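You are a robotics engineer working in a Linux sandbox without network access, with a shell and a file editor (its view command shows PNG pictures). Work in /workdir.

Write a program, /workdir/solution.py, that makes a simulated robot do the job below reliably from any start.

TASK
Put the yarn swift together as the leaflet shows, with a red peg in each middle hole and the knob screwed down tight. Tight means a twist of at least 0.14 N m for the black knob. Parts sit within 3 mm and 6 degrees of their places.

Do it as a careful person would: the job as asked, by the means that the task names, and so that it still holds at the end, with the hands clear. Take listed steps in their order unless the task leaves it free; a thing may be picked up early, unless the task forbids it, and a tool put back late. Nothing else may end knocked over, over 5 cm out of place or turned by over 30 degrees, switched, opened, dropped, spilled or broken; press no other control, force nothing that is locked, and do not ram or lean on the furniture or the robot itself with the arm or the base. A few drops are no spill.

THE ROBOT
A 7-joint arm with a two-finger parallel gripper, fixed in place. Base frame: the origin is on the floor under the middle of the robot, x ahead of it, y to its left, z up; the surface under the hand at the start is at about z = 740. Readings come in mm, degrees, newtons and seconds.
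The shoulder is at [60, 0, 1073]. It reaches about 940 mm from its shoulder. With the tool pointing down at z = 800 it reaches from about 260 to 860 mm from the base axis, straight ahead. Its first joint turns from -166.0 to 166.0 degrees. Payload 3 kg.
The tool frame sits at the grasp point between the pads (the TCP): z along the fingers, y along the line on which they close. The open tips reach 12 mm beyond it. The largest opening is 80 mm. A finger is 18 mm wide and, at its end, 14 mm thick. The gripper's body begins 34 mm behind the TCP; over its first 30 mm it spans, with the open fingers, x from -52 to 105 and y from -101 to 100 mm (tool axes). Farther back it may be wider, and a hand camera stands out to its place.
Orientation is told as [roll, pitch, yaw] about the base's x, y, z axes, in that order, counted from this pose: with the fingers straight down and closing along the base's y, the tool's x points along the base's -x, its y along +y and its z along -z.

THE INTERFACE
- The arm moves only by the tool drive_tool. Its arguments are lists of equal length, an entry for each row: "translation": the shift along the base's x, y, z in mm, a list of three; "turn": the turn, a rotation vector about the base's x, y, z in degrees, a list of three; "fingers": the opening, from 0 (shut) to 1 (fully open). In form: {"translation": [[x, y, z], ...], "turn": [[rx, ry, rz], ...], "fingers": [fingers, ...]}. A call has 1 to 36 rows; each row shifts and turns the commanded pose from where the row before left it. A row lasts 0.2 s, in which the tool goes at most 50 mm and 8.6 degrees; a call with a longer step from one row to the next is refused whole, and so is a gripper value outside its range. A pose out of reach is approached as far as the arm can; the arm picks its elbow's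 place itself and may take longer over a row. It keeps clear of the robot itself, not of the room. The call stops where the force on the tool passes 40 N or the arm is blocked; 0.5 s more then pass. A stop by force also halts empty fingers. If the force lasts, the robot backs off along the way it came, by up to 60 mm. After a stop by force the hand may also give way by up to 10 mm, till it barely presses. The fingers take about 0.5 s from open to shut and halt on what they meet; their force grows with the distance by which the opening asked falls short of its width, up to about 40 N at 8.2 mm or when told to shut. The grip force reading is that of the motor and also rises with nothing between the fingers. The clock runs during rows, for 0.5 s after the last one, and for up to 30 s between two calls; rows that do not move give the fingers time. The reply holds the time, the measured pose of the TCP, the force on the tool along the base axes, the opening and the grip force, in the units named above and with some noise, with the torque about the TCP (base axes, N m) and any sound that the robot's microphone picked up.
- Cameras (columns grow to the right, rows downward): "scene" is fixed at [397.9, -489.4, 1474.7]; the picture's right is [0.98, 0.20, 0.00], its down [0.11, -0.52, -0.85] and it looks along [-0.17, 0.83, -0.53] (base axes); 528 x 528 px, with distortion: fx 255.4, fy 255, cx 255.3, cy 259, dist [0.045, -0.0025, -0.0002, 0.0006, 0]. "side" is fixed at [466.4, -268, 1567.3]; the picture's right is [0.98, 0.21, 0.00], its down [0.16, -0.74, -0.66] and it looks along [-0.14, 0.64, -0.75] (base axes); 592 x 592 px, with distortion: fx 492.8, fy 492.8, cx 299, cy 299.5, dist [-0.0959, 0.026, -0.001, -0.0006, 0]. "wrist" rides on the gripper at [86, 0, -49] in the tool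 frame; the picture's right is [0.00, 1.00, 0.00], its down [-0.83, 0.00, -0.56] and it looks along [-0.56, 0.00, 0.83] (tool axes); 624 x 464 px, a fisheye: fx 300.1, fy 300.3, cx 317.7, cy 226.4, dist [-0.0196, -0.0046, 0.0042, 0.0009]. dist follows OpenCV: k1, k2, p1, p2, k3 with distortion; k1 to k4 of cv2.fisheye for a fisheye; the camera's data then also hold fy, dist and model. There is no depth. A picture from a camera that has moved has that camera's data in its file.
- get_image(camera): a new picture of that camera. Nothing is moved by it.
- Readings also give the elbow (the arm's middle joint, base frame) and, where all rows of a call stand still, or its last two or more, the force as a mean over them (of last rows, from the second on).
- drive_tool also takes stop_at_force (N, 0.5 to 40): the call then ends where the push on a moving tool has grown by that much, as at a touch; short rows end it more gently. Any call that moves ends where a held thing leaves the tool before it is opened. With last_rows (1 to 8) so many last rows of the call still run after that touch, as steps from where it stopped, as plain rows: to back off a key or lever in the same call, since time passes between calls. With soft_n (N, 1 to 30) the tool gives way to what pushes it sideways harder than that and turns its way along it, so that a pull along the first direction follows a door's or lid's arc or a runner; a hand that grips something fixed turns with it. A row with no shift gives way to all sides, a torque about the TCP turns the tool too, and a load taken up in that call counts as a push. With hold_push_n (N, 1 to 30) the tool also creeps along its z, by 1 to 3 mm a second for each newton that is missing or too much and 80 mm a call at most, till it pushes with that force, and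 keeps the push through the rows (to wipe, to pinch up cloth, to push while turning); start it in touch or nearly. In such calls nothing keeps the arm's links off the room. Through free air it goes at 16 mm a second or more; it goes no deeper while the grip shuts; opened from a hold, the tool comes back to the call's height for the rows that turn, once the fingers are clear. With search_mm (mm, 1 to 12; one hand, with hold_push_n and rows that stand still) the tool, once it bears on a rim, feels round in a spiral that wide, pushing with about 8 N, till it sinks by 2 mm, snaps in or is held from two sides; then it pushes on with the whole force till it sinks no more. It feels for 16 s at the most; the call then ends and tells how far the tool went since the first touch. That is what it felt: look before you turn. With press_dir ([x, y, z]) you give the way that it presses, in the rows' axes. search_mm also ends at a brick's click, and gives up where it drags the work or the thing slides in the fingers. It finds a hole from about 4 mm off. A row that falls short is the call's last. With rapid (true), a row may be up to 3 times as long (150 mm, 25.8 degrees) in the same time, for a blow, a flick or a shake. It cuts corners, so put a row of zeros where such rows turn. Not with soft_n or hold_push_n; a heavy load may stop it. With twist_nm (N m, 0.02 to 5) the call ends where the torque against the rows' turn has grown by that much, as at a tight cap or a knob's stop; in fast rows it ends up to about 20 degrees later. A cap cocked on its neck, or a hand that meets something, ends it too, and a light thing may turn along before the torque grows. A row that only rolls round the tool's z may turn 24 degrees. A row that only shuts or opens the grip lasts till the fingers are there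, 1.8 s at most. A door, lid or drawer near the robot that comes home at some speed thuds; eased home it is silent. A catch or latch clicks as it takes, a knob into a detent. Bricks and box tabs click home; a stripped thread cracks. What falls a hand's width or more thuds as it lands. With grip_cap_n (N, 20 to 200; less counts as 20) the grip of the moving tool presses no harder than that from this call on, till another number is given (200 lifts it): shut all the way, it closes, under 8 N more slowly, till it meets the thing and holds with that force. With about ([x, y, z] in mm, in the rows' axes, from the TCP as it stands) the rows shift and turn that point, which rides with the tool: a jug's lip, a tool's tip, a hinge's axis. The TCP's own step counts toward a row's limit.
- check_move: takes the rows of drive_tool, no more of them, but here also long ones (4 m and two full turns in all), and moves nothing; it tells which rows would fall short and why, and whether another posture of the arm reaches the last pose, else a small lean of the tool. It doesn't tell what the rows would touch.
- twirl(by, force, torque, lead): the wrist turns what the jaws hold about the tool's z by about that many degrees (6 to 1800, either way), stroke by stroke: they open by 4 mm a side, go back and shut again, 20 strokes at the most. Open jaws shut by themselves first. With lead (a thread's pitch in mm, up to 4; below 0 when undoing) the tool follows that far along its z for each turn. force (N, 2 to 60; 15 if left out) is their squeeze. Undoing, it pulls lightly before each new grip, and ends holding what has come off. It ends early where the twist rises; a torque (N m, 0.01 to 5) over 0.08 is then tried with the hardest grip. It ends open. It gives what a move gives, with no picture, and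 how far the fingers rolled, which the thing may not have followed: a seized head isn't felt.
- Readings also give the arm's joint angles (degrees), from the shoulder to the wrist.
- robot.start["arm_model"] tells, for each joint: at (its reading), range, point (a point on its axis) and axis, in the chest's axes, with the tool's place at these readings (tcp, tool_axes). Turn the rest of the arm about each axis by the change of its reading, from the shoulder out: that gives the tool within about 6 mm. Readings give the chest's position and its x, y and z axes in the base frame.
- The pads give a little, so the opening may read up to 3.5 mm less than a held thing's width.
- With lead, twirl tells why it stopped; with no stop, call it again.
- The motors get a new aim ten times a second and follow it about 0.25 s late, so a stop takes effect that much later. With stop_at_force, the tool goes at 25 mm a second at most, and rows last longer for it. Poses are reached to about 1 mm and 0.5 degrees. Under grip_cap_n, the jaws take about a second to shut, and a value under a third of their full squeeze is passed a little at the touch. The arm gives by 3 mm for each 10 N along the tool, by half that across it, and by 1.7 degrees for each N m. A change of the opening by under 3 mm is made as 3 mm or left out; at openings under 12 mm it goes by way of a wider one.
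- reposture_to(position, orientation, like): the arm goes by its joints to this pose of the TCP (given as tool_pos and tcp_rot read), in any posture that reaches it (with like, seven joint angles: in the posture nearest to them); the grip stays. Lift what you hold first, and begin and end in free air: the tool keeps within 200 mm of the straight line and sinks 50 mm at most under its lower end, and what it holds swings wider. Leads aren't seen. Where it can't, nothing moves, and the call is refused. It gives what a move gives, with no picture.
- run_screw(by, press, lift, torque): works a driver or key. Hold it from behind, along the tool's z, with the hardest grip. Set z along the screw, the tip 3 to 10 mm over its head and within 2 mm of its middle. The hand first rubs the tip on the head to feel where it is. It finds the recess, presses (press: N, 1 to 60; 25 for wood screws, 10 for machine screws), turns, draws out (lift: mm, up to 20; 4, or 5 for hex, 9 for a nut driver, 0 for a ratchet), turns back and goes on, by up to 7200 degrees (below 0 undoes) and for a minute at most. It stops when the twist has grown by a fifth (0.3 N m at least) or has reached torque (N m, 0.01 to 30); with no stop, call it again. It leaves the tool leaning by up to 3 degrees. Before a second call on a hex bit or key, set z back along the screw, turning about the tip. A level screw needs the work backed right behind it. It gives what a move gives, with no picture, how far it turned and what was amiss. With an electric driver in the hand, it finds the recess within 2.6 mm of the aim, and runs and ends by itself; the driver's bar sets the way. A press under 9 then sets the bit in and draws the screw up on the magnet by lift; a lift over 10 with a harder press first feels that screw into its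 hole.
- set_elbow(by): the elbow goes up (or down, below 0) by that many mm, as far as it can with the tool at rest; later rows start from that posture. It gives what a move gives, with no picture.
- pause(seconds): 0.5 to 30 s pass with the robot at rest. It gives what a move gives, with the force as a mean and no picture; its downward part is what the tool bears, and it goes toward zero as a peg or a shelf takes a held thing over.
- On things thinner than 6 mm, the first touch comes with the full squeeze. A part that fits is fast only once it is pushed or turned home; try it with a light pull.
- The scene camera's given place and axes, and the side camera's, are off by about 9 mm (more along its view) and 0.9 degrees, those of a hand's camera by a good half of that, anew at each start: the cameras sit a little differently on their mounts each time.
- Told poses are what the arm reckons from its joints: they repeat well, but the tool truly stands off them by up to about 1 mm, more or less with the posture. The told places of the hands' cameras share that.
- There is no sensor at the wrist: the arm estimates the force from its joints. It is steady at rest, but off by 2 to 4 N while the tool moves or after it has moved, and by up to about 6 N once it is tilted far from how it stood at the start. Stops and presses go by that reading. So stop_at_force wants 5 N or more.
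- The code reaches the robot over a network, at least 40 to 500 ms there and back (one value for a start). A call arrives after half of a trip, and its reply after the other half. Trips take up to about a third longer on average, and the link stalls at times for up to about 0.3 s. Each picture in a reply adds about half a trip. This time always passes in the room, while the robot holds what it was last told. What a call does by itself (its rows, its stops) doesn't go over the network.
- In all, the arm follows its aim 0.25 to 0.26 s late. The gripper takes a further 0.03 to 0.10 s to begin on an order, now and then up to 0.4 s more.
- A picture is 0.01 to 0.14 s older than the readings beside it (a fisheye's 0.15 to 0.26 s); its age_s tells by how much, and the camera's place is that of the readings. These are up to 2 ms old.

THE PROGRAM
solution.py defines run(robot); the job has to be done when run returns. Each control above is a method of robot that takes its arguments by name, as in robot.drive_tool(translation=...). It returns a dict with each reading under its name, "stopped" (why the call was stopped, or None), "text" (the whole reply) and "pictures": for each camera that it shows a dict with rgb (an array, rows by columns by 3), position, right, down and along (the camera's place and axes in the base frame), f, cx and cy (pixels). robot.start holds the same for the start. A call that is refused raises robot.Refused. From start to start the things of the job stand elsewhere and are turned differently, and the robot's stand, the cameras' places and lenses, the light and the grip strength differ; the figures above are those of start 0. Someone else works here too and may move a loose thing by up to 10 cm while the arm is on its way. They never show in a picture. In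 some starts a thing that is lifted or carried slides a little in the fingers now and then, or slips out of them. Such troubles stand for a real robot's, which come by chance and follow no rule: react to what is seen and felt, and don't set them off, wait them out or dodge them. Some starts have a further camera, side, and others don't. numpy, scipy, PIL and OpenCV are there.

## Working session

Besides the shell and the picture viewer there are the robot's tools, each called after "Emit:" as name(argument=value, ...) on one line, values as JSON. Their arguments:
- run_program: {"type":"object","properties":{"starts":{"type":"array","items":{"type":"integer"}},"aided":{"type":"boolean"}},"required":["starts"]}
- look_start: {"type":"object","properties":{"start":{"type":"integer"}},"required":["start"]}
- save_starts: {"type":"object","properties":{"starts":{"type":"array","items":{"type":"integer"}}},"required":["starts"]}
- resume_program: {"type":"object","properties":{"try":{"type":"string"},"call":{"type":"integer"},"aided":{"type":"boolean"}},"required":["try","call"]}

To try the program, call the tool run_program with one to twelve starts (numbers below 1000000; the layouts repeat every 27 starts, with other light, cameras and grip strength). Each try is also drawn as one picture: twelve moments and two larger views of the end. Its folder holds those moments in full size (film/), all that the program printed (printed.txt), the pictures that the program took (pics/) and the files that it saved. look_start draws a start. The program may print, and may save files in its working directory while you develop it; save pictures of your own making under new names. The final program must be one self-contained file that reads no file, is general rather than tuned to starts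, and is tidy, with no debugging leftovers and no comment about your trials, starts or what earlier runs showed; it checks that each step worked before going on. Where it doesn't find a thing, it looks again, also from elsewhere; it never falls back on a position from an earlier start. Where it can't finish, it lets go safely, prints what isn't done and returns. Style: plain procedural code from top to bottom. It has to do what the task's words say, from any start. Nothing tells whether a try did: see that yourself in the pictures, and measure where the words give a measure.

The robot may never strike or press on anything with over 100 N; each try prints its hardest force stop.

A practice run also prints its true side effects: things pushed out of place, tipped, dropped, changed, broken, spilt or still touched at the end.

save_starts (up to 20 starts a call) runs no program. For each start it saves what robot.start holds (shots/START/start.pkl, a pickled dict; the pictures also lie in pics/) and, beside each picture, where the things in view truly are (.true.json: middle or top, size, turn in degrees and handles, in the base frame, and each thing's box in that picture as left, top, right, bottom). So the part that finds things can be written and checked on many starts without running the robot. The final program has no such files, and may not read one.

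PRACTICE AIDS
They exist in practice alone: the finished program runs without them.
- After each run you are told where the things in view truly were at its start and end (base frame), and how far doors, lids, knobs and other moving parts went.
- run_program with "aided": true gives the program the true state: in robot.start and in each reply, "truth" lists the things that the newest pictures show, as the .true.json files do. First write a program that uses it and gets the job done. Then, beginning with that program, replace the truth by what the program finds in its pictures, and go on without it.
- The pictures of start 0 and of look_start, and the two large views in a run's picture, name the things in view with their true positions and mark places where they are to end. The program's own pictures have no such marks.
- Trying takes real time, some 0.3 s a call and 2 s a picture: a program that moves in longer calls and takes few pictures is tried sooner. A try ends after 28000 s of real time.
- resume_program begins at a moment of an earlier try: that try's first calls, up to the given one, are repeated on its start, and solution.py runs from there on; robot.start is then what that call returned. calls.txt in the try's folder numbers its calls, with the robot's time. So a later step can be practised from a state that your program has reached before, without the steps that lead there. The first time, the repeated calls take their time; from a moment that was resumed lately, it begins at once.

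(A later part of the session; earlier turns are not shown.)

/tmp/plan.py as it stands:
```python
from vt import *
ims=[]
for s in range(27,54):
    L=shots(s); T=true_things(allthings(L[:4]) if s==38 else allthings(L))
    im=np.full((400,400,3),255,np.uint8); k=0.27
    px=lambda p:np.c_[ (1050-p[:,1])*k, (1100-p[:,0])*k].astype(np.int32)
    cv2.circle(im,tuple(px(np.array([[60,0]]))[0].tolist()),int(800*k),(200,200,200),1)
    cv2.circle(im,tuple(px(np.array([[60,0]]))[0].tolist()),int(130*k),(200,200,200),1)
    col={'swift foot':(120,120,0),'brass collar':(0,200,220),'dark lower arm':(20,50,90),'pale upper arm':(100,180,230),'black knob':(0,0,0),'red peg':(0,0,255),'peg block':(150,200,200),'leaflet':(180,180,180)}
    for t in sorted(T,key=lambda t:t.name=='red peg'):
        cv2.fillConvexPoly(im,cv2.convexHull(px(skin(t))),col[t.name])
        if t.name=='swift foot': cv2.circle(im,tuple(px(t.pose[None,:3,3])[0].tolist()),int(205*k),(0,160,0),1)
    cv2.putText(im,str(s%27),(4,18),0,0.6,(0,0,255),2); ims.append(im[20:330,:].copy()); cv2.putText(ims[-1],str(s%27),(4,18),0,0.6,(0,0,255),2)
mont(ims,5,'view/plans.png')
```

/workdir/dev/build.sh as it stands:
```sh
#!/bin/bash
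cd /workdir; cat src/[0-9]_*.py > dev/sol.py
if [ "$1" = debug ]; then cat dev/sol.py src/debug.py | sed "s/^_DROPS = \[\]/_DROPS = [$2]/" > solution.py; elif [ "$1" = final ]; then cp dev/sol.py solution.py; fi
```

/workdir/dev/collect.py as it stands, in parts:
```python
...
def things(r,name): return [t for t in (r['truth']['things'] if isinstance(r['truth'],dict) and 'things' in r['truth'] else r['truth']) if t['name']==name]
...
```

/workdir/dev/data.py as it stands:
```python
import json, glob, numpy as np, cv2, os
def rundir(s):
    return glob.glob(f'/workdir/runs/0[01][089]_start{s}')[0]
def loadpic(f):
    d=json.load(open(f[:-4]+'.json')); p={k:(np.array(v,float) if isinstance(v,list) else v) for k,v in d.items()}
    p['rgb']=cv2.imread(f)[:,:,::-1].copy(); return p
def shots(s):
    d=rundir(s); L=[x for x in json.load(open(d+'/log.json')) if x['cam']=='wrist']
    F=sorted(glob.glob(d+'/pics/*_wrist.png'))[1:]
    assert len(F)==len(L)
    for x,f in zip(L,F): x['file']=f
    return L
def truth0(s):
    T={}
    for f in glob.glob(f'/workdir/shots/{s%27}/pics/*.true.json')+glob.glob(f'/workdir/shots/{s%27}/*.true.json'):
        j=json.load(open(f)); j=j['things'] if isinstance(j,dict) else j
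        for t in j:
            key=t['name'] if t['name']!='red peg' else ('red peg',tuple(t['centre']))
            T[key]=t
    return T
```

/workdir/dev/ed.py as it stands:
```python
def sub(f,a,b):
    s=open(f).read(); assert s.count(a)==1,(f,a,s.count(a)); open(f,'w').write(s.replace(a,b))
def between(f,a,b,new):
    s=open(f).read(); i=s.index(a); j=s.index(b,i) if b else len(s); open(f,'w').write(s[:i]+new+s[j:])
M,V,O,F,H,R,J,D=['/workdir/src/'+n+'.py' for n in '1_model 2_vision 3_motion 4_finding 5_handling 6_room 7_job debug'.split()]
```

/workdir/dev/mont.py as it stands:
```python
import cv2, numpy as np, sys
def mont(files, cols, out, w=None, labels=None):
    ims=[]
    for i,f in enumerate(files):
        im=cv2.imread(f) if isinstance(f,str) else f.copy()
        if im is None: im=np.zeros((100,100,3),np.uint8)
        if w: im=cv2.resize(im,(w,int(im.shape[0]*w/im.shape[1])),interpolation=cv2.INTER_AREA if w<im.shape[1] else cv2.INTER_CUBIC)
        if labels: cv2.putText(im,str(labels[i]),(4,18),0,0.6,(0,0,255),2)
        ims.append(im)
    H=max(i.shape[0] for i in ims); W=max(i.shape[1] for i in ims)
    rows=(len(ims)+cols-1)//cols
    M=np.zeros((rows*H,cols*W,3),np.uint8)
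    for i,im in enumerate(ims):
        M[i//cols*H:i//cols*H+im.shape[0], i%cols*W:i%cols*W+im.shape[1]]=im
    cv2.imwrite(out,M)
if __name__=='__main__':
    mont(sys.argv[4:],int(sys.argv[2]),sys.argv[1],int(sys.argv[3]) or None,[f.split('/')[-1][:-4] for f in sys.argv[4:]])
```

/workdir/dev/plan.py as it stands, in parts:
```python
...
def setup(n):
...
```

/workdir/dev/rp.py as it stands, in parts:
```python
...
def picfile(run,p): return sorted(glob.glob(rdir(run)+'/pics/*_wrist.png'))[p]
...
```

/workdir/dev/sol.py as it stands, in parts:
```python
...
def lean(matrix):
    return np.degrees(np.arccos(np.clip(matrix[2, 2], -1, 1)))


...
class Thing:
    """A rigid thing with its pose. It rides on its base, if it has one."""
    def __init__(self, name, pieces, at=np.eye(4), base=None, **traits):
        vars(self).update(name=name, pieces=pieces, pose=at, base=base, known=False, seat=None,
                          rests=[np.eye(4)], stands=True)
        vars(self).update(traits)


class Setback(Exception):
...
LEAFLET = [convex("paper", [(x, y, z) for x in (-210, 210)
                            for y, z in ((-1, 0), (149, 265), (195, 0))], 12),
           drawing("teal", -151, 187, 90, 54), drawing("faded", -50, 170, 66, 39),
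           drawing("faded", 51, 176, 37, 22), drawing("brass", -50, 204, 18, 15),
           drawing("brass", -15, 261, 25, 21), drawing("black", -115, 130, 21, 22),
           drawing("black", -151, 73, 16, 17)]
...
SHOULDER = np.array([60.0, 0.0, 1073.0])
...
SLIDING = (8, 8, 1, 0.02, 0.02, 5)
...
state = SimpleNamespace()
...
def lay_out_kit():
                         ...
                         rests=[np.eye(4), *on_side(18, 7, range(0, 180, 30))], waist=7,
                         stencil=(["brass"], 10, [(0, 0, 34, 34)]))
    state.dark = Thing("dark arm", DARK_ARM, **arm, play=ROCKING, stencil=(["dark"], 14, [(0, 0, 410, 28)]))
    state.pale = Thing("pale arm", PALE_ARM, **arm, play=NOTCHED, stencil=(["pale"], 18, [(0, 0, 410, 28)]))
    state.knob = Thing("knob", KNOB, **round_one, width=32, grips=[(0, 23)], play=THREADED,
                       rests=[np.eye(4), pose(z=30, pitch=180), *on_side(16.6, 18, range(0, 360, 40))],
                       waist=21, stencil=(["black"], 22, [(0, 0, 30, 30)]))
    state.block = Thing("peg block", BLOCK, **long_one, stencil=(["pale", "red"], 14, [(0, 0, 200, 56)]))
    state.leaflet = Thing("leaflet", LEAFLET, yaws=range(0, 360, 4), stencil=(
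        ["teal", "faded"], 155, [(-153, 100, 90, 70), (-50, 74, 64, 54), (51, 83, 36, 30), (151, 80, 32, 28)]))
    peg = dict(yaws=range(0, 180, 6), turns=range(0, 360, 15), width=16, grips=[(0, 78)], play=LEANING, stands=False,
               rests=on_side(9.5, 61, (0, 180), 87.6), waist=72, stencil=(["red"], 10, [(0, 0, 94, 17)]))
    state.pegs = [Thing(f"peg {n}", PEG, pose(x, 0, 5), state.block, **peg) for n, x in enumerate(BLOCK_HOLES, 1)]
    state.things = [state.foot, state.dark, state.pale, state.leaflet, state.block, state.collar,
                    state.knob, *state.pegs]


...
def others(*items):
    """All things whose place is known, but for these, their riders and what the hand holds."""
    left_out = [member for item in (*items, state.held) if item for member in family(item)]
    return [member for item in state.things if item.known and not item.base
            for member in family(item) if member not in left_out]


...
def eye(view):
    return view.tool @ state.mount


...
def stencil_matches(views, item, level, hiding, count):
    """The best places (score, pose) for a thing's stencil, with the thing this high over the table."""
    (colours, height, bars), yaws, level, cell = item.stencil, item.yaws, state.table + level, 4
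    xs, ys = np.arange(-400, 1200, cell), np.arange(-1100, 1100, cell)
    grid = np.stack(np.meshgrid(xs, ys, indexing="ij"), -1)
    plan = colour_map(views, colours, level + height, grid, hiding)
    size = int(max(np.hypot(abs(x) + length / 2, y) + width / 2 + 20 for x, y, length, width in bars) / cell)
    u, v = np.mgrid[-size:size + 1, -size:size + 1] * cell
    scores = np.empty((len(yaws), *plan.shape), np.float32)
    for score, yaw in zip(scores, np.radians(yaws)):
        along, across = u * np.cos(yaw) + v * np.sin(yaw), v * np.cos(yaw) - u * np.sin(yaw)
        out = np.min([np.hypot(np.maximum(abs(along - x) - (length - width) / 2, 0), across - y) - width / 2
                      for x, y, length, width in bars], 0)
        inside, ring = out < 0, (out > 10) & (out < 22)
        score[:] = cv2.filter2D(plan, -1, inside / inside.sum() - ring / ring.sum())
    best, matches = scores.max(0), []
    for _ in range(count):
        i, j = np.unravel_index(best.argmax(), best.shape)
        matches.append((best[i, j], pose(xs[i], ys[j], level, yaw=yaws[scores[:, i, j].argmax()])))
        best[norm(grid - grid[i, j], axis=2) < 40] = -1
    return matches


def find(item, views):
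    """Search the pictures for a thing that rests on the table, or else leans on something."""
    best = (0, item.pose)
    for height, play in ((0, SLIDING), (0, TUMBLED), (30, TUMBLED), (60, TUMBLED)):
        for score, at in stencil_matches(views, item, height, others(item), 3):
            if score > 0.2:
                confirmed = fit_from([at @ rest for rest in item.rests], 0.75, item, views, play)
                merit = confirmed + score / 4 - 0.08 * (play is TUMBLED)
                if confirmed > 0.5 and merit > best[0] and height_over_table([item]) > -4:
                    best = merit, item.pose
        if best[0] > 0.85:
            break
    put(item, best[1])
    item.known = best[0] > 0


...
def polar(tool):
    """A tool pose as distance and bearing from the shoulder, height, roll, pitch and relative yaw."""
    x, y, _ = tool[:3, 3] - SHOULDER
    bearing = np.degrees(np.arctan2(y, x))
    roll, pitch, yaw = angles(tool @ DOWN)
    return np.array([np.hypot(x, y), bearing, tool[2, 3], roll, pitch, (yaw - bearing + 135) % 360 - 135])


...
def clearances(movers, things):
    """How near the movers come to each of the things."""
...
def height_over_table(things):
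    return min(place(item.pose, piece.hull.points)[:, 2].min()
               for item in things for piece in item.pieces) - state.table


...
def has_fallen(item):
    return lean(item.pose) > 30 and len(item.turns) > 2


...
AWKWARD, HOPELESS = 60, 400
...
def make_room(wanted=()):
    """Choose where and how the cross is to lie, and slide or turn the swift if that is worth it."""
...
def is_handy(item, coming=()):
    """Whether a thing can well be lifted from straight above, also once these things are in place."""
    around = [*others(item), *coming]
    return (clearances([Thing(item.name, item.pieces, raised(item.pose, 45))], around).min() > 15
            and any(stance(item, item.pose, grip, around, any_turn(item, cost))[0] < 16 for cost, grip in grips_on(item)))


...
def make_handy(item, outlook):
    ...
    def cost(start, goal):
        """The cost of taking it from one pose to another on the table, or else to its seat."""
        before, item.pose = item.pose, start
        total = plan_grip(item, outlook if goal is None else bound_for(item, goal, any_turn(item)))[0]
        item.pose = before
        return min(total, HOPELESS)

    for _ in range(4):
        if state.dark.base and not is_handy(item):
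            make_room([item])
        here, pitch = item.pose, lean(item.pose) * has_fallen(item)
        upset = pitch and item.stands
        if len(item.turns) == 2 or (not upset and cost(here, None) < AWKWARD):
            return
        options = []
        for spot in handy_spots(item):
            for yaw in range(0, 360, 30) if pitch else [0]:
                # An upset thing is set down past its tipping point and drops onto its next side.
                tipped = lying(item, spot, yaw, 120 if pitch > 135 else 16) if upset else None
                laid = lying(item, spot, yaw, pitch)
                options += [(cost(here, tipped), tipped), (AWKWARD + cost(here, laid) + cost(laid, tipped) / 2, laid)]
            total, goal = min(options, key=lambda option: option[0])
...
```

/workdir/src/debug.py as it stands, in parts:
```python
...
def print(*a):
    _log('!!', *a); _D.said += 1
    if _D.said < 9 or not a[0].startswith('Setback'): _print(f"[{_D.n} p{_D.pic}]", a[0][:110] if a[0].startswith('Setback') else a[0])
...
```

Emit:
run_program(starts=[54,55,56,57,58,60], aided=true)

```text
start 54: the program ran to its end; ended at 895 s after 411 calls; force stops 0; side effects: none; picture: runs/025_start54/film.png
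truly, at the start (base frame, mm): swift foot middle [425.0, 527.0, 781.0], turned -67.0 degrees; brass collar middle [296.0, 423.0, 747.0], turned 20.0 degrees; dark lower arm middle [58.0, 621.0, 750.0], turned -28.0 degrees; pale upper arm middle [465.0, 198.0, 750.0], turned -38.0 degrees; red peg middle [563.0, 327.0, 799.0], turned -7.0 degrees; red peg middle [613.0, 321.0, 799.0], turned -7.0 degrees; red peg middle [662.0, 316.0, 799.0], turned -7.0 degrees; red peg middle [712.0, 310.0, 799.0], turned -7.0 degrees; black knob middle [286.0, 597.0, 755.0], turned -119.0 degrees; peg block middle [638.0, 319.0, 749.0], turned -7.0 degrees; leaflet middle [579.0, 729.0, 873.0], turned -46.0 degrees
truly, at the end (base frame, mm): swift foot middle [364.0, 523.0, 781.0], turned -68.0 degrees; brass collar middle [365.0, 523.0, 781.0], turned 64.0 degrees; dark lower arm middle [317.0, 638.0, 750.0], turned -13.0 degrees; pale upper arm middle [465.0, 198.0, 750.0], turned -38.0 degrees; red peg middle [563.0, 327.0, 799.0], turned -7.0 degrees; red peg middle [613.0, 321.0, 799.0], turned -7.0 degrees; red peg middle [662.0, 316.0, 799.0], turned -7.0 degrees; red peg middle [712.0, 310.0, 799.0], turned -7.0 degrees; black knob middle [166.0, 446.0, 755.0], turned 16.0 degrees
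[36 p9] Setback: the collar has slipped out of the fingers
[116 p29] Setback: the dark arm has slipped out of the fingers
[143 p38] Setback: not in sight: dark arm
[170 p47] Setback: not in sight: dark arm
[197 p56] Setback: not in sight: dark arm
[224 p65] Setback: not in sight: dark arm
[251 p74] Setback: not in sight: dark arm
[278 p83] Setback: not in sight: dark arm
[411 p127] Not done: the dark arm is not on; the pale arm is not on; the knob is not on; the knob is not tight; 4 middle holes have no peg
calls 411 pics 127 clock 895 cpu 341

start 55: the program ran to its end; ended at 668 s after 324 calls; force stops 0; side effects: none; picture: runs/025_start55/film.png
truly, at the start (base frame, mm): swift foot middle [454.0, 612.0, 781.0], turned -69.0 degrees; brass collar middle [282.0, 589.0, 747.0], turned 49.0 degrees; dark lower arm middle [242.0, 512.0, 750.0], turned -45.0 degrees; pale upper arm middle [556.0, 213.0, 750.0], turned 124.0 degrees; red peg middle [735.0, 339.0, 799.0], turned -26.0 degrees; red peg middle [780.0, 317.0, 799.0], turned -26.0 degrees; red peg middle [825.0, 295.0, 799.0], turned -26.0 degrees; red peg middle [869.0, 272.0, 799.0], turned -26.0 degrees; black knob middle [210.0, 439.0, 755.0], turned -176.0 degrees
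truly, at the end (base frame, mm): swift foot middle [411.0, 515.0, 781.0], turned -63.0 degrees; brass collar middle [412.0, 516.0, 781.0], turned 166.0 degrees; dark lower arm middle [282.0, 511.0, 750.0], turned -82.0 degrees; pale upper arm middle [556.0, 213.0, 750.0], turned 124.0 degrees; red peg middle [735.0, 339.0, 799.0], turned -26.0 degrees; red peg middle [780.0, 317.0, 799.0], turned -26.0 degrees; red peg middle [825.0, 295.0, 799.0], turned -26.0 degrees; red peg middle [869.0, 272.0, 799.0], turned -26.0 degrees; black knob middle [210.0, 439.0, 755.0], turned -176.0 degrees
[24 p7] Setback: the foot is no longer where it was
[67 p17] Setback: the collar has slipped out of the fingers
[122 p31] Setback: the dark arm has slipped out of the fingers
[149 p40] Setback: not in sight: dark arm
[164 p45] Setback: there is no way to take the dark arm
[191 p54] Setback: not in sight: dark arm
[218 p63] Setback: not in sight: dark arm
[239 p70] Setback: there is no way to take the dark arm
[324 p98] Not done: the dark arm is not on; the pale arm is not on; the knob is not on; the knob is not tight; 4 middle holes have no peg
calls 324 pics 98 clock 668 cpu 162

start 56: the program ran to its end; ended at 853 s after 486 calls; force stops 0; side effects: none; picture: runs/025_start56/film.png
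truly, at the start (base frame, mm): swift foot middle [541.0, 521.0, 781.0], turned -130.0 degrees; brass collar middle [130.0, 499.0, 747.0], turned -17.0 degrees; dark lower arm middle [179.0, 601.0, 750.0], turned 125.0 degrees; pale upper arm middle [654.0, 131.0, 750.0], turned -50.0 degrees; red peg middle [692.0, 411.0, 799.0], turned -66.0 degrees; red peg middle [713.0, 365.0, 799.0], turned -66.0 degrees; red peg middle [734.0, 320.0, 799.0], turned -66.0 degrees; red peg middle [754.0, 274.0, 799.0], turned -66.0 degrees; black knob middle [257.0, 697.0, 755.0], turned -8.0 degrees
truly, at the end (base frame, mm): swift foot middle [495.0, 475.0, 781.0], turned -127.0 degrees; brass collar middle [496.0, 475.0, 781.0], turned -132.0 degrees; dark lower arm middle [495.0, 475.0, 798.0], turned 12.0 degrees; pale upper arm middle [495.0, 475.0, 798.0], turned -78.0 degrees; red peg middle [353.0, 444.0, 847.0], turned -33.0 degrees; red peg middle [466.0, 617.0, 847.0], turned -123.0 degrees; red peg middle [524.0, 333.0, 847.0], turned -123.0 degrees; red peg middle [637.0, 505.0, 847.0], turned -18.0 degrees; black knob middle [495.0, 475.0, 825.0], turned -43.0 degrees
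[50 p12] Setback: the collar has slipped out of the fingers
[105 p26] Setback: the dark arm has slipped out of the fingers
[239 p63] Setback: the pale arm has slipped out of the fingers
[289 p76] Setback: the knob has slipped out of the fingers
[486 p126] The yarn swift is put together.
calls 486 pics 126 clock 852 cpu 52

start 57: the program ran to its end; ended at 516 s after 330 calls; force stops 0; side effects: none; picture: runs/025_start57/film.png
truly, at the start (base frame, mm): swift foot middle [463.0, 571.0, 781.0], turned 61.0 degrees; brass collar middle [384.0, 365.0, 747.0], turned -79.0 degrees; dark lower arm middle [302.0, 327.0, 750.0], turned -51.0 degrees; pale upper arm middle [666.0, 79.0, 750.0], turned 118.0 degrees; red peg middle [772.0, 301.0, 799.0], turned -63.0 degrees; red peg middle [794.0, 256.0, 799.0], turned -63.0 degrees; red peg middle [817.0, 212.0, 799.0], turned -63.0 degrees; red peg middle [840.0, 167.0, 799.0], turned -63.0 degrees; black knob middle [302.0, 504.0, 755.0], turned 178.0 degrees
truly, at the end (base frame, mm): swift foot middle [434.0, 526.0, 781.0], turned 58.0 degrees; brass collar middle [434.0, 526.0, 781.0], turned -82.0 degrees; dark lower arm middle [434.0, 526.0, 800.0], turned 1.0 degrees; pale upper arm middle [510.0, 452.0, 799.0], turned 97.0 degrees; red peg middle [772.0, 301.0, 799.0], turned -63.0 degrees; red peg middle [794.0, 256.0, 799.0], turned -63.0 degrees; red peg middle [817.0, 212.0, 799.0], turned -63.0 degrees; red peg middle [840.0, 167.0, 799.0], turned -63.0 degrees; black knob middle [589.0, 368.0, 755.0], turned -151.0 degrees
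[50 p12] Setback: the collar has slipped out of the fingers
[130 p32] Setback: the dark arm has slipped out of the fingers
[185 p46] Setback: the pale arm has slipped out of the fingers
[197 p50] Setback: there is no way to take the pale arm
[209 p54] Setback: there is no way to take the pale arm
[221 p58] Setback: there is no way to take the pale arm
[233 p62] Setback: there is no way to take the pale arm
[245 p66] Setback: there is no way to take the pale arm
[330 p94] Not done: the pale arm is not on; the knob is not on; the knob is not tight; 4 middle holes have no peg
calls 330 pics 94 clock 516 cpu 63

start 58: the program ran to its end; ended at 655 s after 372 calls; force stops 1, the hardest at 40 N; side effects: none; picture: runs/025_start58/film.png
truly, at the start (base frame, mm): swift foot middle [462.0, 454.0, 781.0], turned 156.0 degrees; brass collar middle [235.0, 381.0, 747.0], turned 147.0 degrees; dark lower arm middle [245.0, 466.0, 750.0], turned -47.0 degrees; pale upper arm middle [590.0, 135.0, 750.0], turned -59.0 degrees; red peg middle [659.0, 401.0, 799.0], turned -53.0 degrees; red peg middle [689.0, 361.0, 799.0], turned -53.0 degrees; red peg middle [720.0, 321.0, 799.0], turned -53.0 degrees; red peg middle [750.0, 281.0, 799.0], turned -53.0 degrees; black knob middle [307.0, 743.0, 755.0], turned -3.0 degrees
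truly, at the end (base frame, mm): swift foot middle [462.0, 454.0, 781.0], turned 156.0 degrees; brass collar middle [462.0, 454.0, 781.0], turned -154.0 degrees; dark lower arm middle [462.0, 454.0, 798.0], turned 20.0 degrees; pale upper arm middle [462.0, 454.0, 798.0], turned -70.0 degrees; red peg middle [411.0, 590.0, 847.0], turned -115.0 degrees; red peg middle [326.0, 404.0, 847.0], turned -25.0 degrees; red peg middle [599.0, 504.0, 847.0], turned -25.0 degrees; red peg middle [512.0, 318.0, 847.0], turned -85.0 degrees; black knob middle [462.0, 454.0, 824.0], turned -8.0 degrees
[36 p9] Setback: the collar has slipped out of the fingers
[91 p23] Setback: the dark arm has slipped out of the fingers
[150 p38] Setback: the pale arm has slipped out of the fingers
[372 p94] The yarn swift is put together.
calls 372 pics 94 clock 655 cpu 36

start 60: the program ran to its end; ended at 957 s after 513 calls; force stops 0; side effects: none; picture: runs/025_start60/film.png
truly, at the start (base frame, mm): swift foot middle [576.0, 374.0, 781.0], turned 66.0 degrees; brass collar middle [476.0, 528.0, 747.0], turned -139.0 degrees; dark lower arm middle [387.0, 697.0, 750.0], turned 41.0 degrees; pale upper arm middle [593.0, 84.0, 750.0], turned -47.0 degrees; red peg middle [684.0, 212.0, 799.0], turned -55.0 degrees; red peg middle [713.0, 171.0, 799.0], turned -55.0 degrees; red peg middle [742.0, 130.0, 799.0], turned -55.0 degrees; red peg middle [770.0, 89.0, 799.0], turned -55.0 degrees; black knob middle [326.0, 358.0, 755.0], turned 15.0 degrees; peg block middle [727.0, 151.0, 749.0], turned -55.0 degrees; leaflet middle [726.0, 582.0, 873.0], turned -36.0 degrees
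truly, at the end (base frame, mm): swift foot middle [576.0, 374.0, 781.0], turned 66.0 degrees; brass collar middle [576.0, 374.0, 781.0], turned 147.0 degrees; dark lower arm middle [576.0, 374.0, 798.0], turned -175.0 degrees; pale upper arm middle [576.0, 375.0, 798.0], turned -85.0 degrees; red peg middle [565.0, 519.0, 847.0], turned 50.0 degrees; red peg middle [432.0, 362.0, 847.0], turned -40.0 degrees; red peg middle [721.0, 388.0, 847.0], turned -40.0 degrees; red peg middle [588.0, 230.0, 847.0], turned -85.0 degrees; black knob middle [576.0, 374.0, 824.0], turned 2.0 degrees
[36 p9] Setback: the collar has slipped out of the fingers
[48 p13] Setback: there is no way to take the collar
[60 p17] Setback: there is no way to take the collar
[72 p21] Setback: there is no way to take the collar
[84 p25] Setback: there is no way to take the collar
[96 p29] Setback: there is no way to take the collar
[108 p33] Setback: there is no way to take the collar
[120 p37] Setback: there is no way to take the collar
[513 p139] The yarn swift is put together.
calls 513 pics 139 clock 957 cpu 195
```

```bash
cd /workdir; dev/py - <<'E'
from rp import *
ims=[cv2.imread(picfile(r,p)) for r,p in (('025_start54',32),('025_start55',34),('025_start57',47),('025_start57',49),('025_start60',10),('025_start60',12))]
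cv2.imwrite('/workdir/view/p.png',np.vstack([np.hstack(ims[i:i+2]) for i in (0,2,4)]))
E
grep -h -A1 "DROP" runs/025_start5[457]/log.txt runs/025_start60/log.txt | cut -c1-150; grep -B6 -A2 "passed\|force on" runs/025_start58/log.txt | cut -c1-220 | head -30
```

```text
[33 p9 53s] == DROP collar 4 8
[34 p9 56s]   > drive 8  [331.5, 454.4, 862.6] [0.3, -0.1, 57.6] F [-1.1, -1.6, 0.4] gap 49.8 {'heard': 'thud'}
--
[113 p29 162s] == DROP dark arm 15 19
[114 p29 167s]   > drive 19  [331.8, 534.5, 862.0] [0.0, -0.1, 160.3] F [-2.4, 0.9, 0.5] gap 44.0 
--
[64 p17 127s] == DROP collar 5 9
[65 p17 130s]   > drive 9  [376.4, 539.5, 855.0] [0.1, 0.5, 90.2] F [1.5, -1.0, 0.0] gap 49.9 {'heard': 'thud'}
--
[119 p31 217s] == DROP dark arm 10 14
[120 p31 221s]   > drive 14  [402.6, 551.8, 858.0] [0.1, 0.5, 79.7] F [0.9, -1.1, 0.7] gap 43.9 
--
[47 p12 80s] == DROP collar 7 11
[48 p12 83s]   > drive 11  [434.8, 525.6, 862.5] [-0.1, 0.8, 79.4] F [2.2, -0.9, 1.4] gap 49.5 
--
[127 p32 195s] == DROP dark arm 9 13
[128 p32 199s]   > drive 13  [388.0, 511.5, 859.0] [0.3, 0.2, 175.6] F [-0.9, -0.2, 1.0] gap 44.1 
--
[182 p46 278s] == DROP pale arm 23 27
[183 p46 285s]   > drive 27  [436.0, 594.7, 862.1] [0.0, -0.1, 89.9] F [1.5, -0.8, 0.2] gap 43.7 
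--
[33 p9 54s] == DROP collar 8 12
[34 p9 57s]   > drive 12  [576.4, 374.0, 862.3] [0.5, 0.4, 60.1] F [0.8, -0.4, -0.4] gap 50.2 
--
[258 p74 494s] == DROP pale arm 8 12
[259 p74 498s]   > drive 12  [579.3, 279.1, 863.0] [0.0, 0.1, 113.9] F [2.3, -1.1, 0.1] gap 43.7 {'heard': 'thud'}
[106 p28 160s]    fit dark arm 1  q 0.93 [360.08 461.88 739.66  -0.     0.01  68.4 ] err [ 0.1 -1.1 -0.3] tilt 0
[107 p28 161s]   > drive 2  [335.2, 397.5, 796.6] [-0.2, 0.1, -111.6] F [1.7, -0.4, 0.2] gap 49.9 
[108 p28 164s]   > drive 13 9 [334.5, 396.6, 757.2] [0.0, -0.4, -111.6] F [0.5, 1.1, 1.7] gap 49.9 
[108 p28 164s] feel False [-0.2  0.2 -0.5]
[110 p29 166s]    fit dark arm 1  q 0.93 [359.84 461.83 739.75  -0.    -0.01  68.41] err [-0.2 -1.2 -0.3] tilt 0
[111 p29 166s]   > drive 1  [334.6, 397.8, 756.3] [0.0, -0.4, -111.6] F [0.2, 1.0, 0.3] gap 49.9 
[112 p29 168s]   > drive 1  [335.5, 397.6, 756.5] [-0.2, 0.0, -111.6] F [0.0, 0.6, 1.2] gap 30.7 {'stopped': 'stopped in row 1: the force on the tool passed its limit at 40 N (the readings are from after the stop); the c
[113 p29 169s]   > drive 6  [334.8, 397.7, 786.6] [-0.2, -0.2, -111.6] F [1.9, 0.4, -1.0] gap 29.9 {'stops so far': '1, the hardest at 40 N'}
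[115 p30 170s]    fit dark arm 1 held q 0.93 [-69.54   0.39 -16.78  -0.18  -0.12   0.08] err [-0.8 -1.4 -0.4] tilt 0
```

View /workdir/view/p.png

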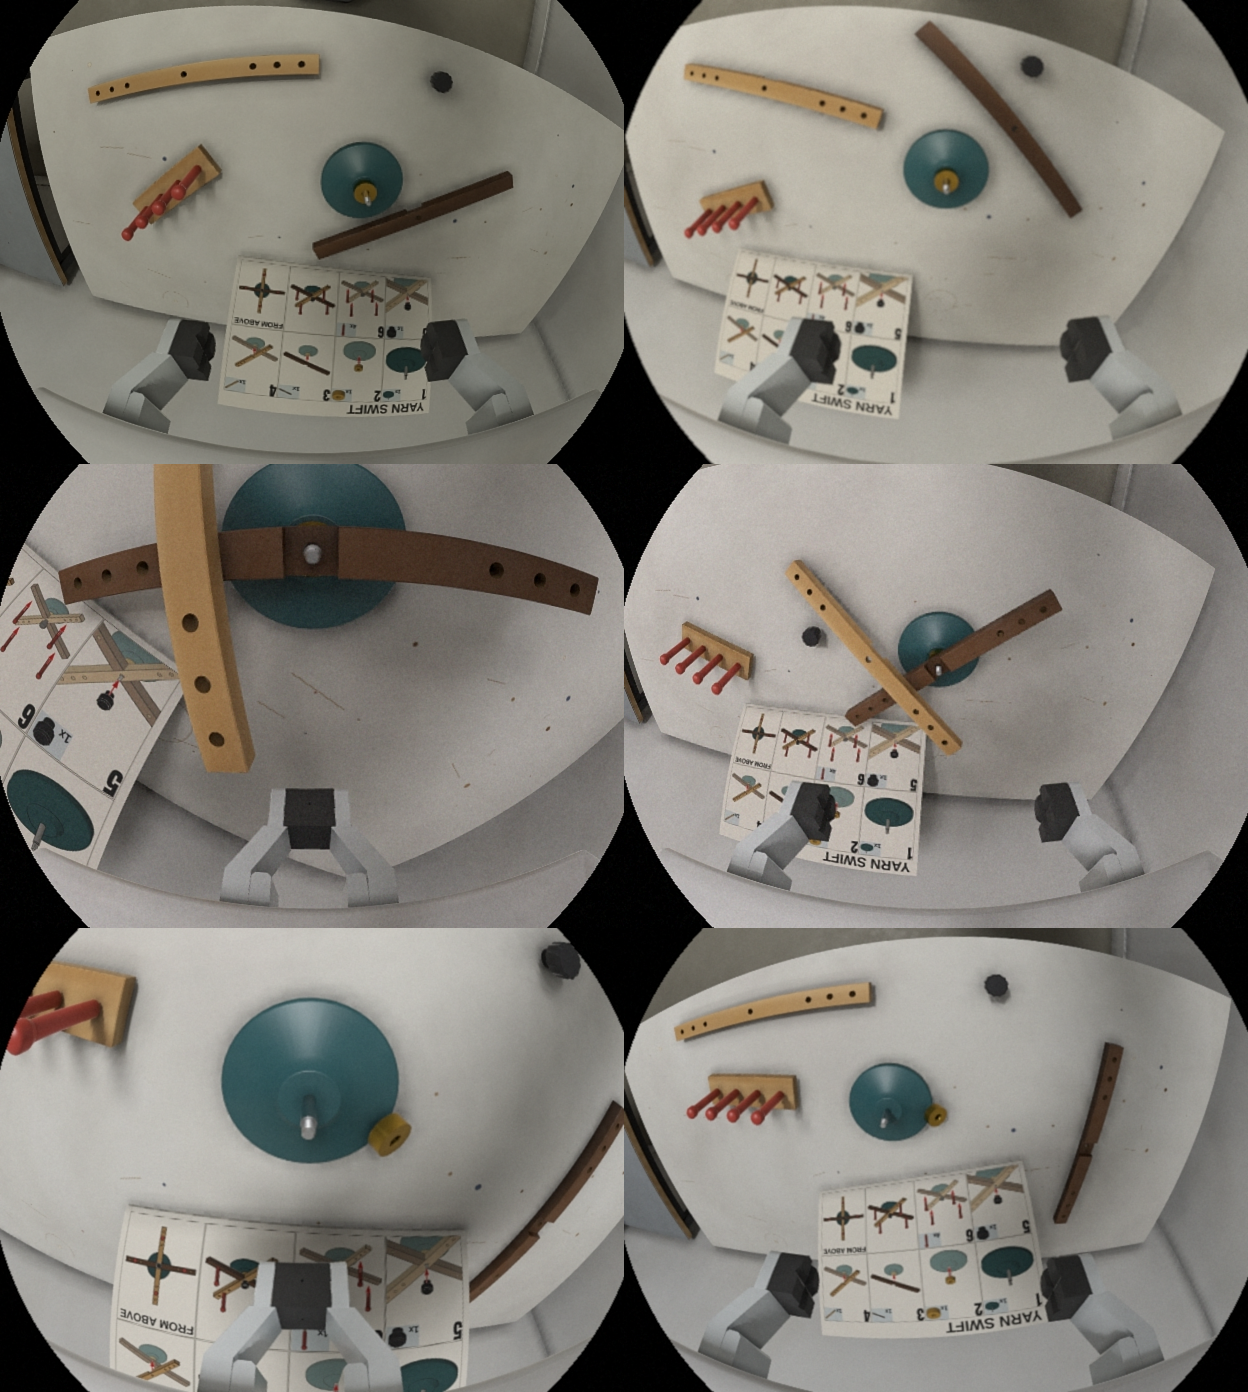

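```bash
cd /workdir; awk -F'[][ ]' '$2>=185 && $2<=210' runs/025_start57/log.txt | grep -v "  > \|route\|fit collar\|fit knob" | cut -c1-190 | head -30; awk -F'[][ ]' '$2>=36 && $2<=260' runs/025_start60/log.txt | grep  "collar\|shove" | cut -c1-150 | uniq -f3 | head -50; grep -A14 "^\[149 " runs/025_start55/log.txt | grep -v "  > \|route" | cut -c1-150 | tail -5
```

```text
[185 p46 288s] !! Setback: the pale arm has slipped out of the fingers
[185 p46 288s] == regroup
[197 p50 304s]    fit foot 4  q 0.57 [434.   525.45 739.67  -0.     0.01   4.07] 
[197 p50 304s]    fit foot 4  q 0.54 [433.91 525.56 739.91  -0.01   0.     0.94] 
[197 p50 304s]    fit leaflet 4  q 0.87 [704.52 504.42 739.74   0.    -0.   -41.37] 
[197 p50 304s]    fit peg block 4  q 0.95 [805.93 232.45 738.63   0.01   0.   116.9 ] 
[197 p50 304s] == check_seat pale arm 
[197 p50 304s] == find pale arm 
[197 p50 304s]    stencil pale arm 0 [(0.64, [1028.0, -228.0, 45.0]), (0.56, [984.0, -272.0, 45.0]), (0.55, [1060.0, -196.0, 45.0])]
[197 p50 304s]    stencil pale arm 0 [(0.64, [1028.0, -228.0, 45.0]), (0.56, [984.0, -272.0, 45.0]), (0.55, [1060.0, -196.0, 45.0])]
[197 p50 304s]    fit pale arm 4  q 0.77 [1033.82 -229.78  743.29   27.23   -1.12   46.58] 
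[197 p50 304s]    fit pale arm 4  q 0.63 [ 985.68 -277.56  743.23   26.67    1.23   43.68] 
[197 p50 304s]    fit pale arm 4  q 0.80 [1075.83 -185.31  744.21   26.89    0.2    44.56] 
[197 p50 304s] cross yaw 0 0.6 0.0s
[197 p50 304s] == insert pale arm 
[197 p50 304s] cross yaw 0 0.6 0.0s
[197 p50 304s] == pick pale arm 
[197 p50 304s] !! Setback: there is no way to take the pale arm
[197 p50 304s] == regroup
[209 p54 324s]    fit foot 4  q 0.57 [434.18 524.86 739.9   -0.01   0.01   3.23] 
[209 p54 324s]    fit foot 4  q 0.58 [434.19 524.78 739.87  -0.01   0.01   3.  ] 
[209 p54 324s]    fit pale arm 4  q 0.73 [1067.64 -188.61  744.2    26.89    0.2    44.63] 
[209 p54 324s]    fit leaflet 4  q 0.96 [704.92 503.95 739.87   0.    -0.01 -41.56] 
[209 p54 324s]    fit peg block 4  q 0.95 [805.83 232.41 738.83   0.01  -0.   116.81] 
[209 p54 324s] cross yaw 0 0.5 0.0s
[209 p54 324s] == insert pale arm 
[209 p54 324s] cross yaw 0 0.5 0.0s
[209 p54 324s] == pick pale arm 
[209 p54 324s] !! Setback: there is no way to take the pale arm
[209 p54 324s] == regroup
[36 p9 60s] !! Setback: the collar has slipped out of the fingers
[48 p13 74s] == check_seat collar 
[48 p13 74s] == find collar 
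[48 p13 74s]    stencil collar 0 [(0.63, [540.0, 444.0, 0.0]), (0.0, [532.0, 708.0, 0.0]), (0.0, [536.0, -48.0, 0.0])]
[48 p13 74s]    fit collar 4  q 0.57 [ 535.22  435.01  757.42 -173.61   90.   -104.22] 
[48 p13 74s]    fit collar 4  q 0.84 [540.31 430.32 756.75   4.77  90.   109.14] 
[48 p13 74s] == insert collar 
[48 p13 74s] == pick collar 
[48 p13 74s] !! Setback: there is no way to take the collar
[60 p17 107s]    fit collar 4  q 0.75 [539.77 431.13 757.25   5.05  90.   110.08] 
[60 p17 107s] == insert collar 
[60 p17 107s] == pick collar 
[60 p17 107s] !! Setback: there is no way to take the collar
[72 p21 138s]    fit collar 4  q 0.63 [539.62 431.71 758.01   1.59  90.   106.15] 
[72 p21 138s] == insert collar 
[72 p21 138s] == pick collar 
[72 p21 138s] !! Setback: there is no way to take the collar
[84 p25 170s]    fit collar 4  q 0.64 [539.69 430.64 758.09   1.85  90.   109.94] 
[84 p25 170s] == insert collar 
[84 p25 170s] == pick collar 
[84 p25 170s] !! Setback: there is no way to take the collar
[96 p29 203s]    fit collar 4  q 0.66 [542.68 432.71 757.92   3.48  90.   130.38] 
[96 p29 203s] == insert collar 
[96 p29 203s] == pick collar 
[96 p29 203s] !! Setback: there is no way to take the collar
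[108 p33 236s]    fit collar 4  q 0.63 [542.58 432.9  757.78   3.7   90.   133.35] 
[108 p33 236s] == insert collar 
[108 p33 236s] == pick collar 
[108 p33 236s] !! Setback: there is no way to take the collar
[120 p37 269s]    fit collar 4  q 0.68 [542.68 432.58 756.58   2.8   90.   126.73] 
[120 p37 269s] == insert collar 
[120 p37 269s] == pick collar 
[120 p37 269s] !! Setback: there is no way to take the collar
[132 p41 304s]    fit collar 4  q 0.64 [541.91 432.86 757.17   1.96  90.   127.62] 
[132 p41 304s] == insert collar 
[132 p41 304s] plan_grip collar 25.2 [-4.5  7.  90. ] 0 0.2s
[132 p41 304s] plan_grip collar 25.0 [-4.5  7.  90. ] 0 0.2s
[132 p41 304s] plan_grip collar 25.4 [-4.5  7.  90. ] 0 0.2s
[132 p41 304s] plan_grip collar 25.1 [-4.5  7.  90. ] 0 0.2s
[132 p41 304s] plan_grip collar 24.7 [-4.5  7.  90. ] 0 0.2s
[132 p41 304s] plan_grip collar 25.1 [-4.5  7.  90. ] 0 0.2s
[132 p41 304s] plan_grip collar 24.6 [-4.5  7.  90. ] 0 0.2s
[132 p41 304s] plan_grip collar 24.2 [-4.5  7.  90. ] 0 0.1s
[132 p41 304s] plan_grip collar 24.7 [-4.5  7.  90. ] 0 0.1s
[132 p41 304s] plan_grip collar 24.9 [-4.5  7.  90. ] 0 0.2s
[132 p41 304s] plan_grip collar 25.2 [-4.5  7.  90. ] 0 0.2s
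[132 p41 304s] plan_grip collar 25.4 [-4.5  7.  90. ] 0 0.2s
[132 p41 304s] plan_grip collar 25.2 [-4.5  7.  90. ] 0 0.2s
[132 p41 304s] plan_grip collar 25.4 [-4.5  7.  90. ] 0 0.2s
[132 p41 304s] plan_grip collar 25.2 [-4.5  7.  90. ] 0 0.2s
[161 p44 319s]    fit leaflet 4  q 0.96 [754.61 527.67 740.08   0.    -0.01 -42.78] 
[161 p44 319s]    fit peg block 4  q 0.97 [803.79 306.28 738.83  -0.    -0.   153.65] 
[161 p44 319s]    fit knob 4  q 0.79 [210.7  439.58 738.51  -0.     0.    -0.51] 
[161 p44 319s] == check_seat dark arm 
[161 p44 319s] == find dark arm 
```

```bash
cd /workdir; dev/py - <<'E'
from ed import *
sub(V, """    best, matches = scores.max(0), []
""", """    best, matches = scores.max(0) * (norm(grid - SHOULDER[:2], axis=2) < item.farthest), []
""")
sub(M, "rests=[np.eye(4)], stands=True)", "rests=[np.eye(4)], stands=True, farthest=930)")
sub(M, """Thing("leaflet", LEAFLET, yaws=range(0, 360, 4), stencil""", """Thing("leaflet", LEAFLET, yaws=range(0, 360, 4), farthest=1200, stencil""")
sub(V, """                if confirmed > 0.5 and merit > best[0] and height_over_table([item]) > -4:
""", """                propped = play is SLIDING or clearances([item], others(item)).min() < 10
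                if confirmed > 0.5 and merit > best[0] and propped and height_over_table([item]) > -4:
""")
sub(R, """        if state.dark.base and not is_handy(item):
            make_room([item])
        here, pitch = item.pose, lean(item.pose) * has_fallen(item)
""", """        here, pitch = item.pose, lean(item.pose) * has_fallen(item)
        if not is_handy(item) and (state.dark.base or pitch or cost(here, None) == HOPELESS):
            make_room([item])
""")
E
dev/py - <<'E'
from plan import *
for n in range(27):
    setup(n); print(n, [int(polar(t.pose)[0]) for t in state.things[:7]], end='; ')
E
dev/build.sh debug
```

```text
0 [641, 621, 450, 800, 660, 484, 638]; 1 [727, 543, 539, 871, 802, 629, 463]; 2 [709, 612, 608, 848, 746, 503, 724]; 3 [698, 406, 611, 818, 781, 488, 559]; 4 [606, 501, 546, 830, 729, 419, 782]; 5 [768, 509, 666, 911, 799, 543, 533]; 6 [637, 769, 539, 790, 683, 672, 446]; 7 [751, 541, 489, 899, 622, 597, 873]; 8 [645, 752, 501, 828, 710, 691, 467]; 9 [684, 486, 543, 819, 790, 582, 641]; 10 [695, 585, 648, 860, 782, 594, 455]; 11 [772, 584, 618, 901, 805, 768, 682]; 12 [682, 525, 617, 835, 756, 452, 580]; 13 [571, 386, 685, 690, 759, 519, 331]; 14 [592, 456, 524, 755, 682, 608, 731]; 15 [547, 741, 477, 811, 728, 539, 773]; 16 [682, 628, 515, 809, 703, 503, 775]; 17 [552, 383, 609, 812, 655, 518, 706]; 18 [805, 617, 577, 955, 699, 808, 786]; 19 [629, 468, 519, 802, 698, 734, 637]; 20 [700, 883, 756, 970, 773, 650, 592]; 21 [749, 574, 625, 890, 743, 670, 876]; 22 [773, 607, 674, 941, 801, 622, 697]; 23 [559, 553, 469, 811, 689, 696, 756]; 24 [756, 513, 545, 882, 775, 665, 709]; 25 [719, 499, 606, 922, 716, 762, 671]; 26 [712, 464, 649, 873, 649, 733, 594]; 
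```

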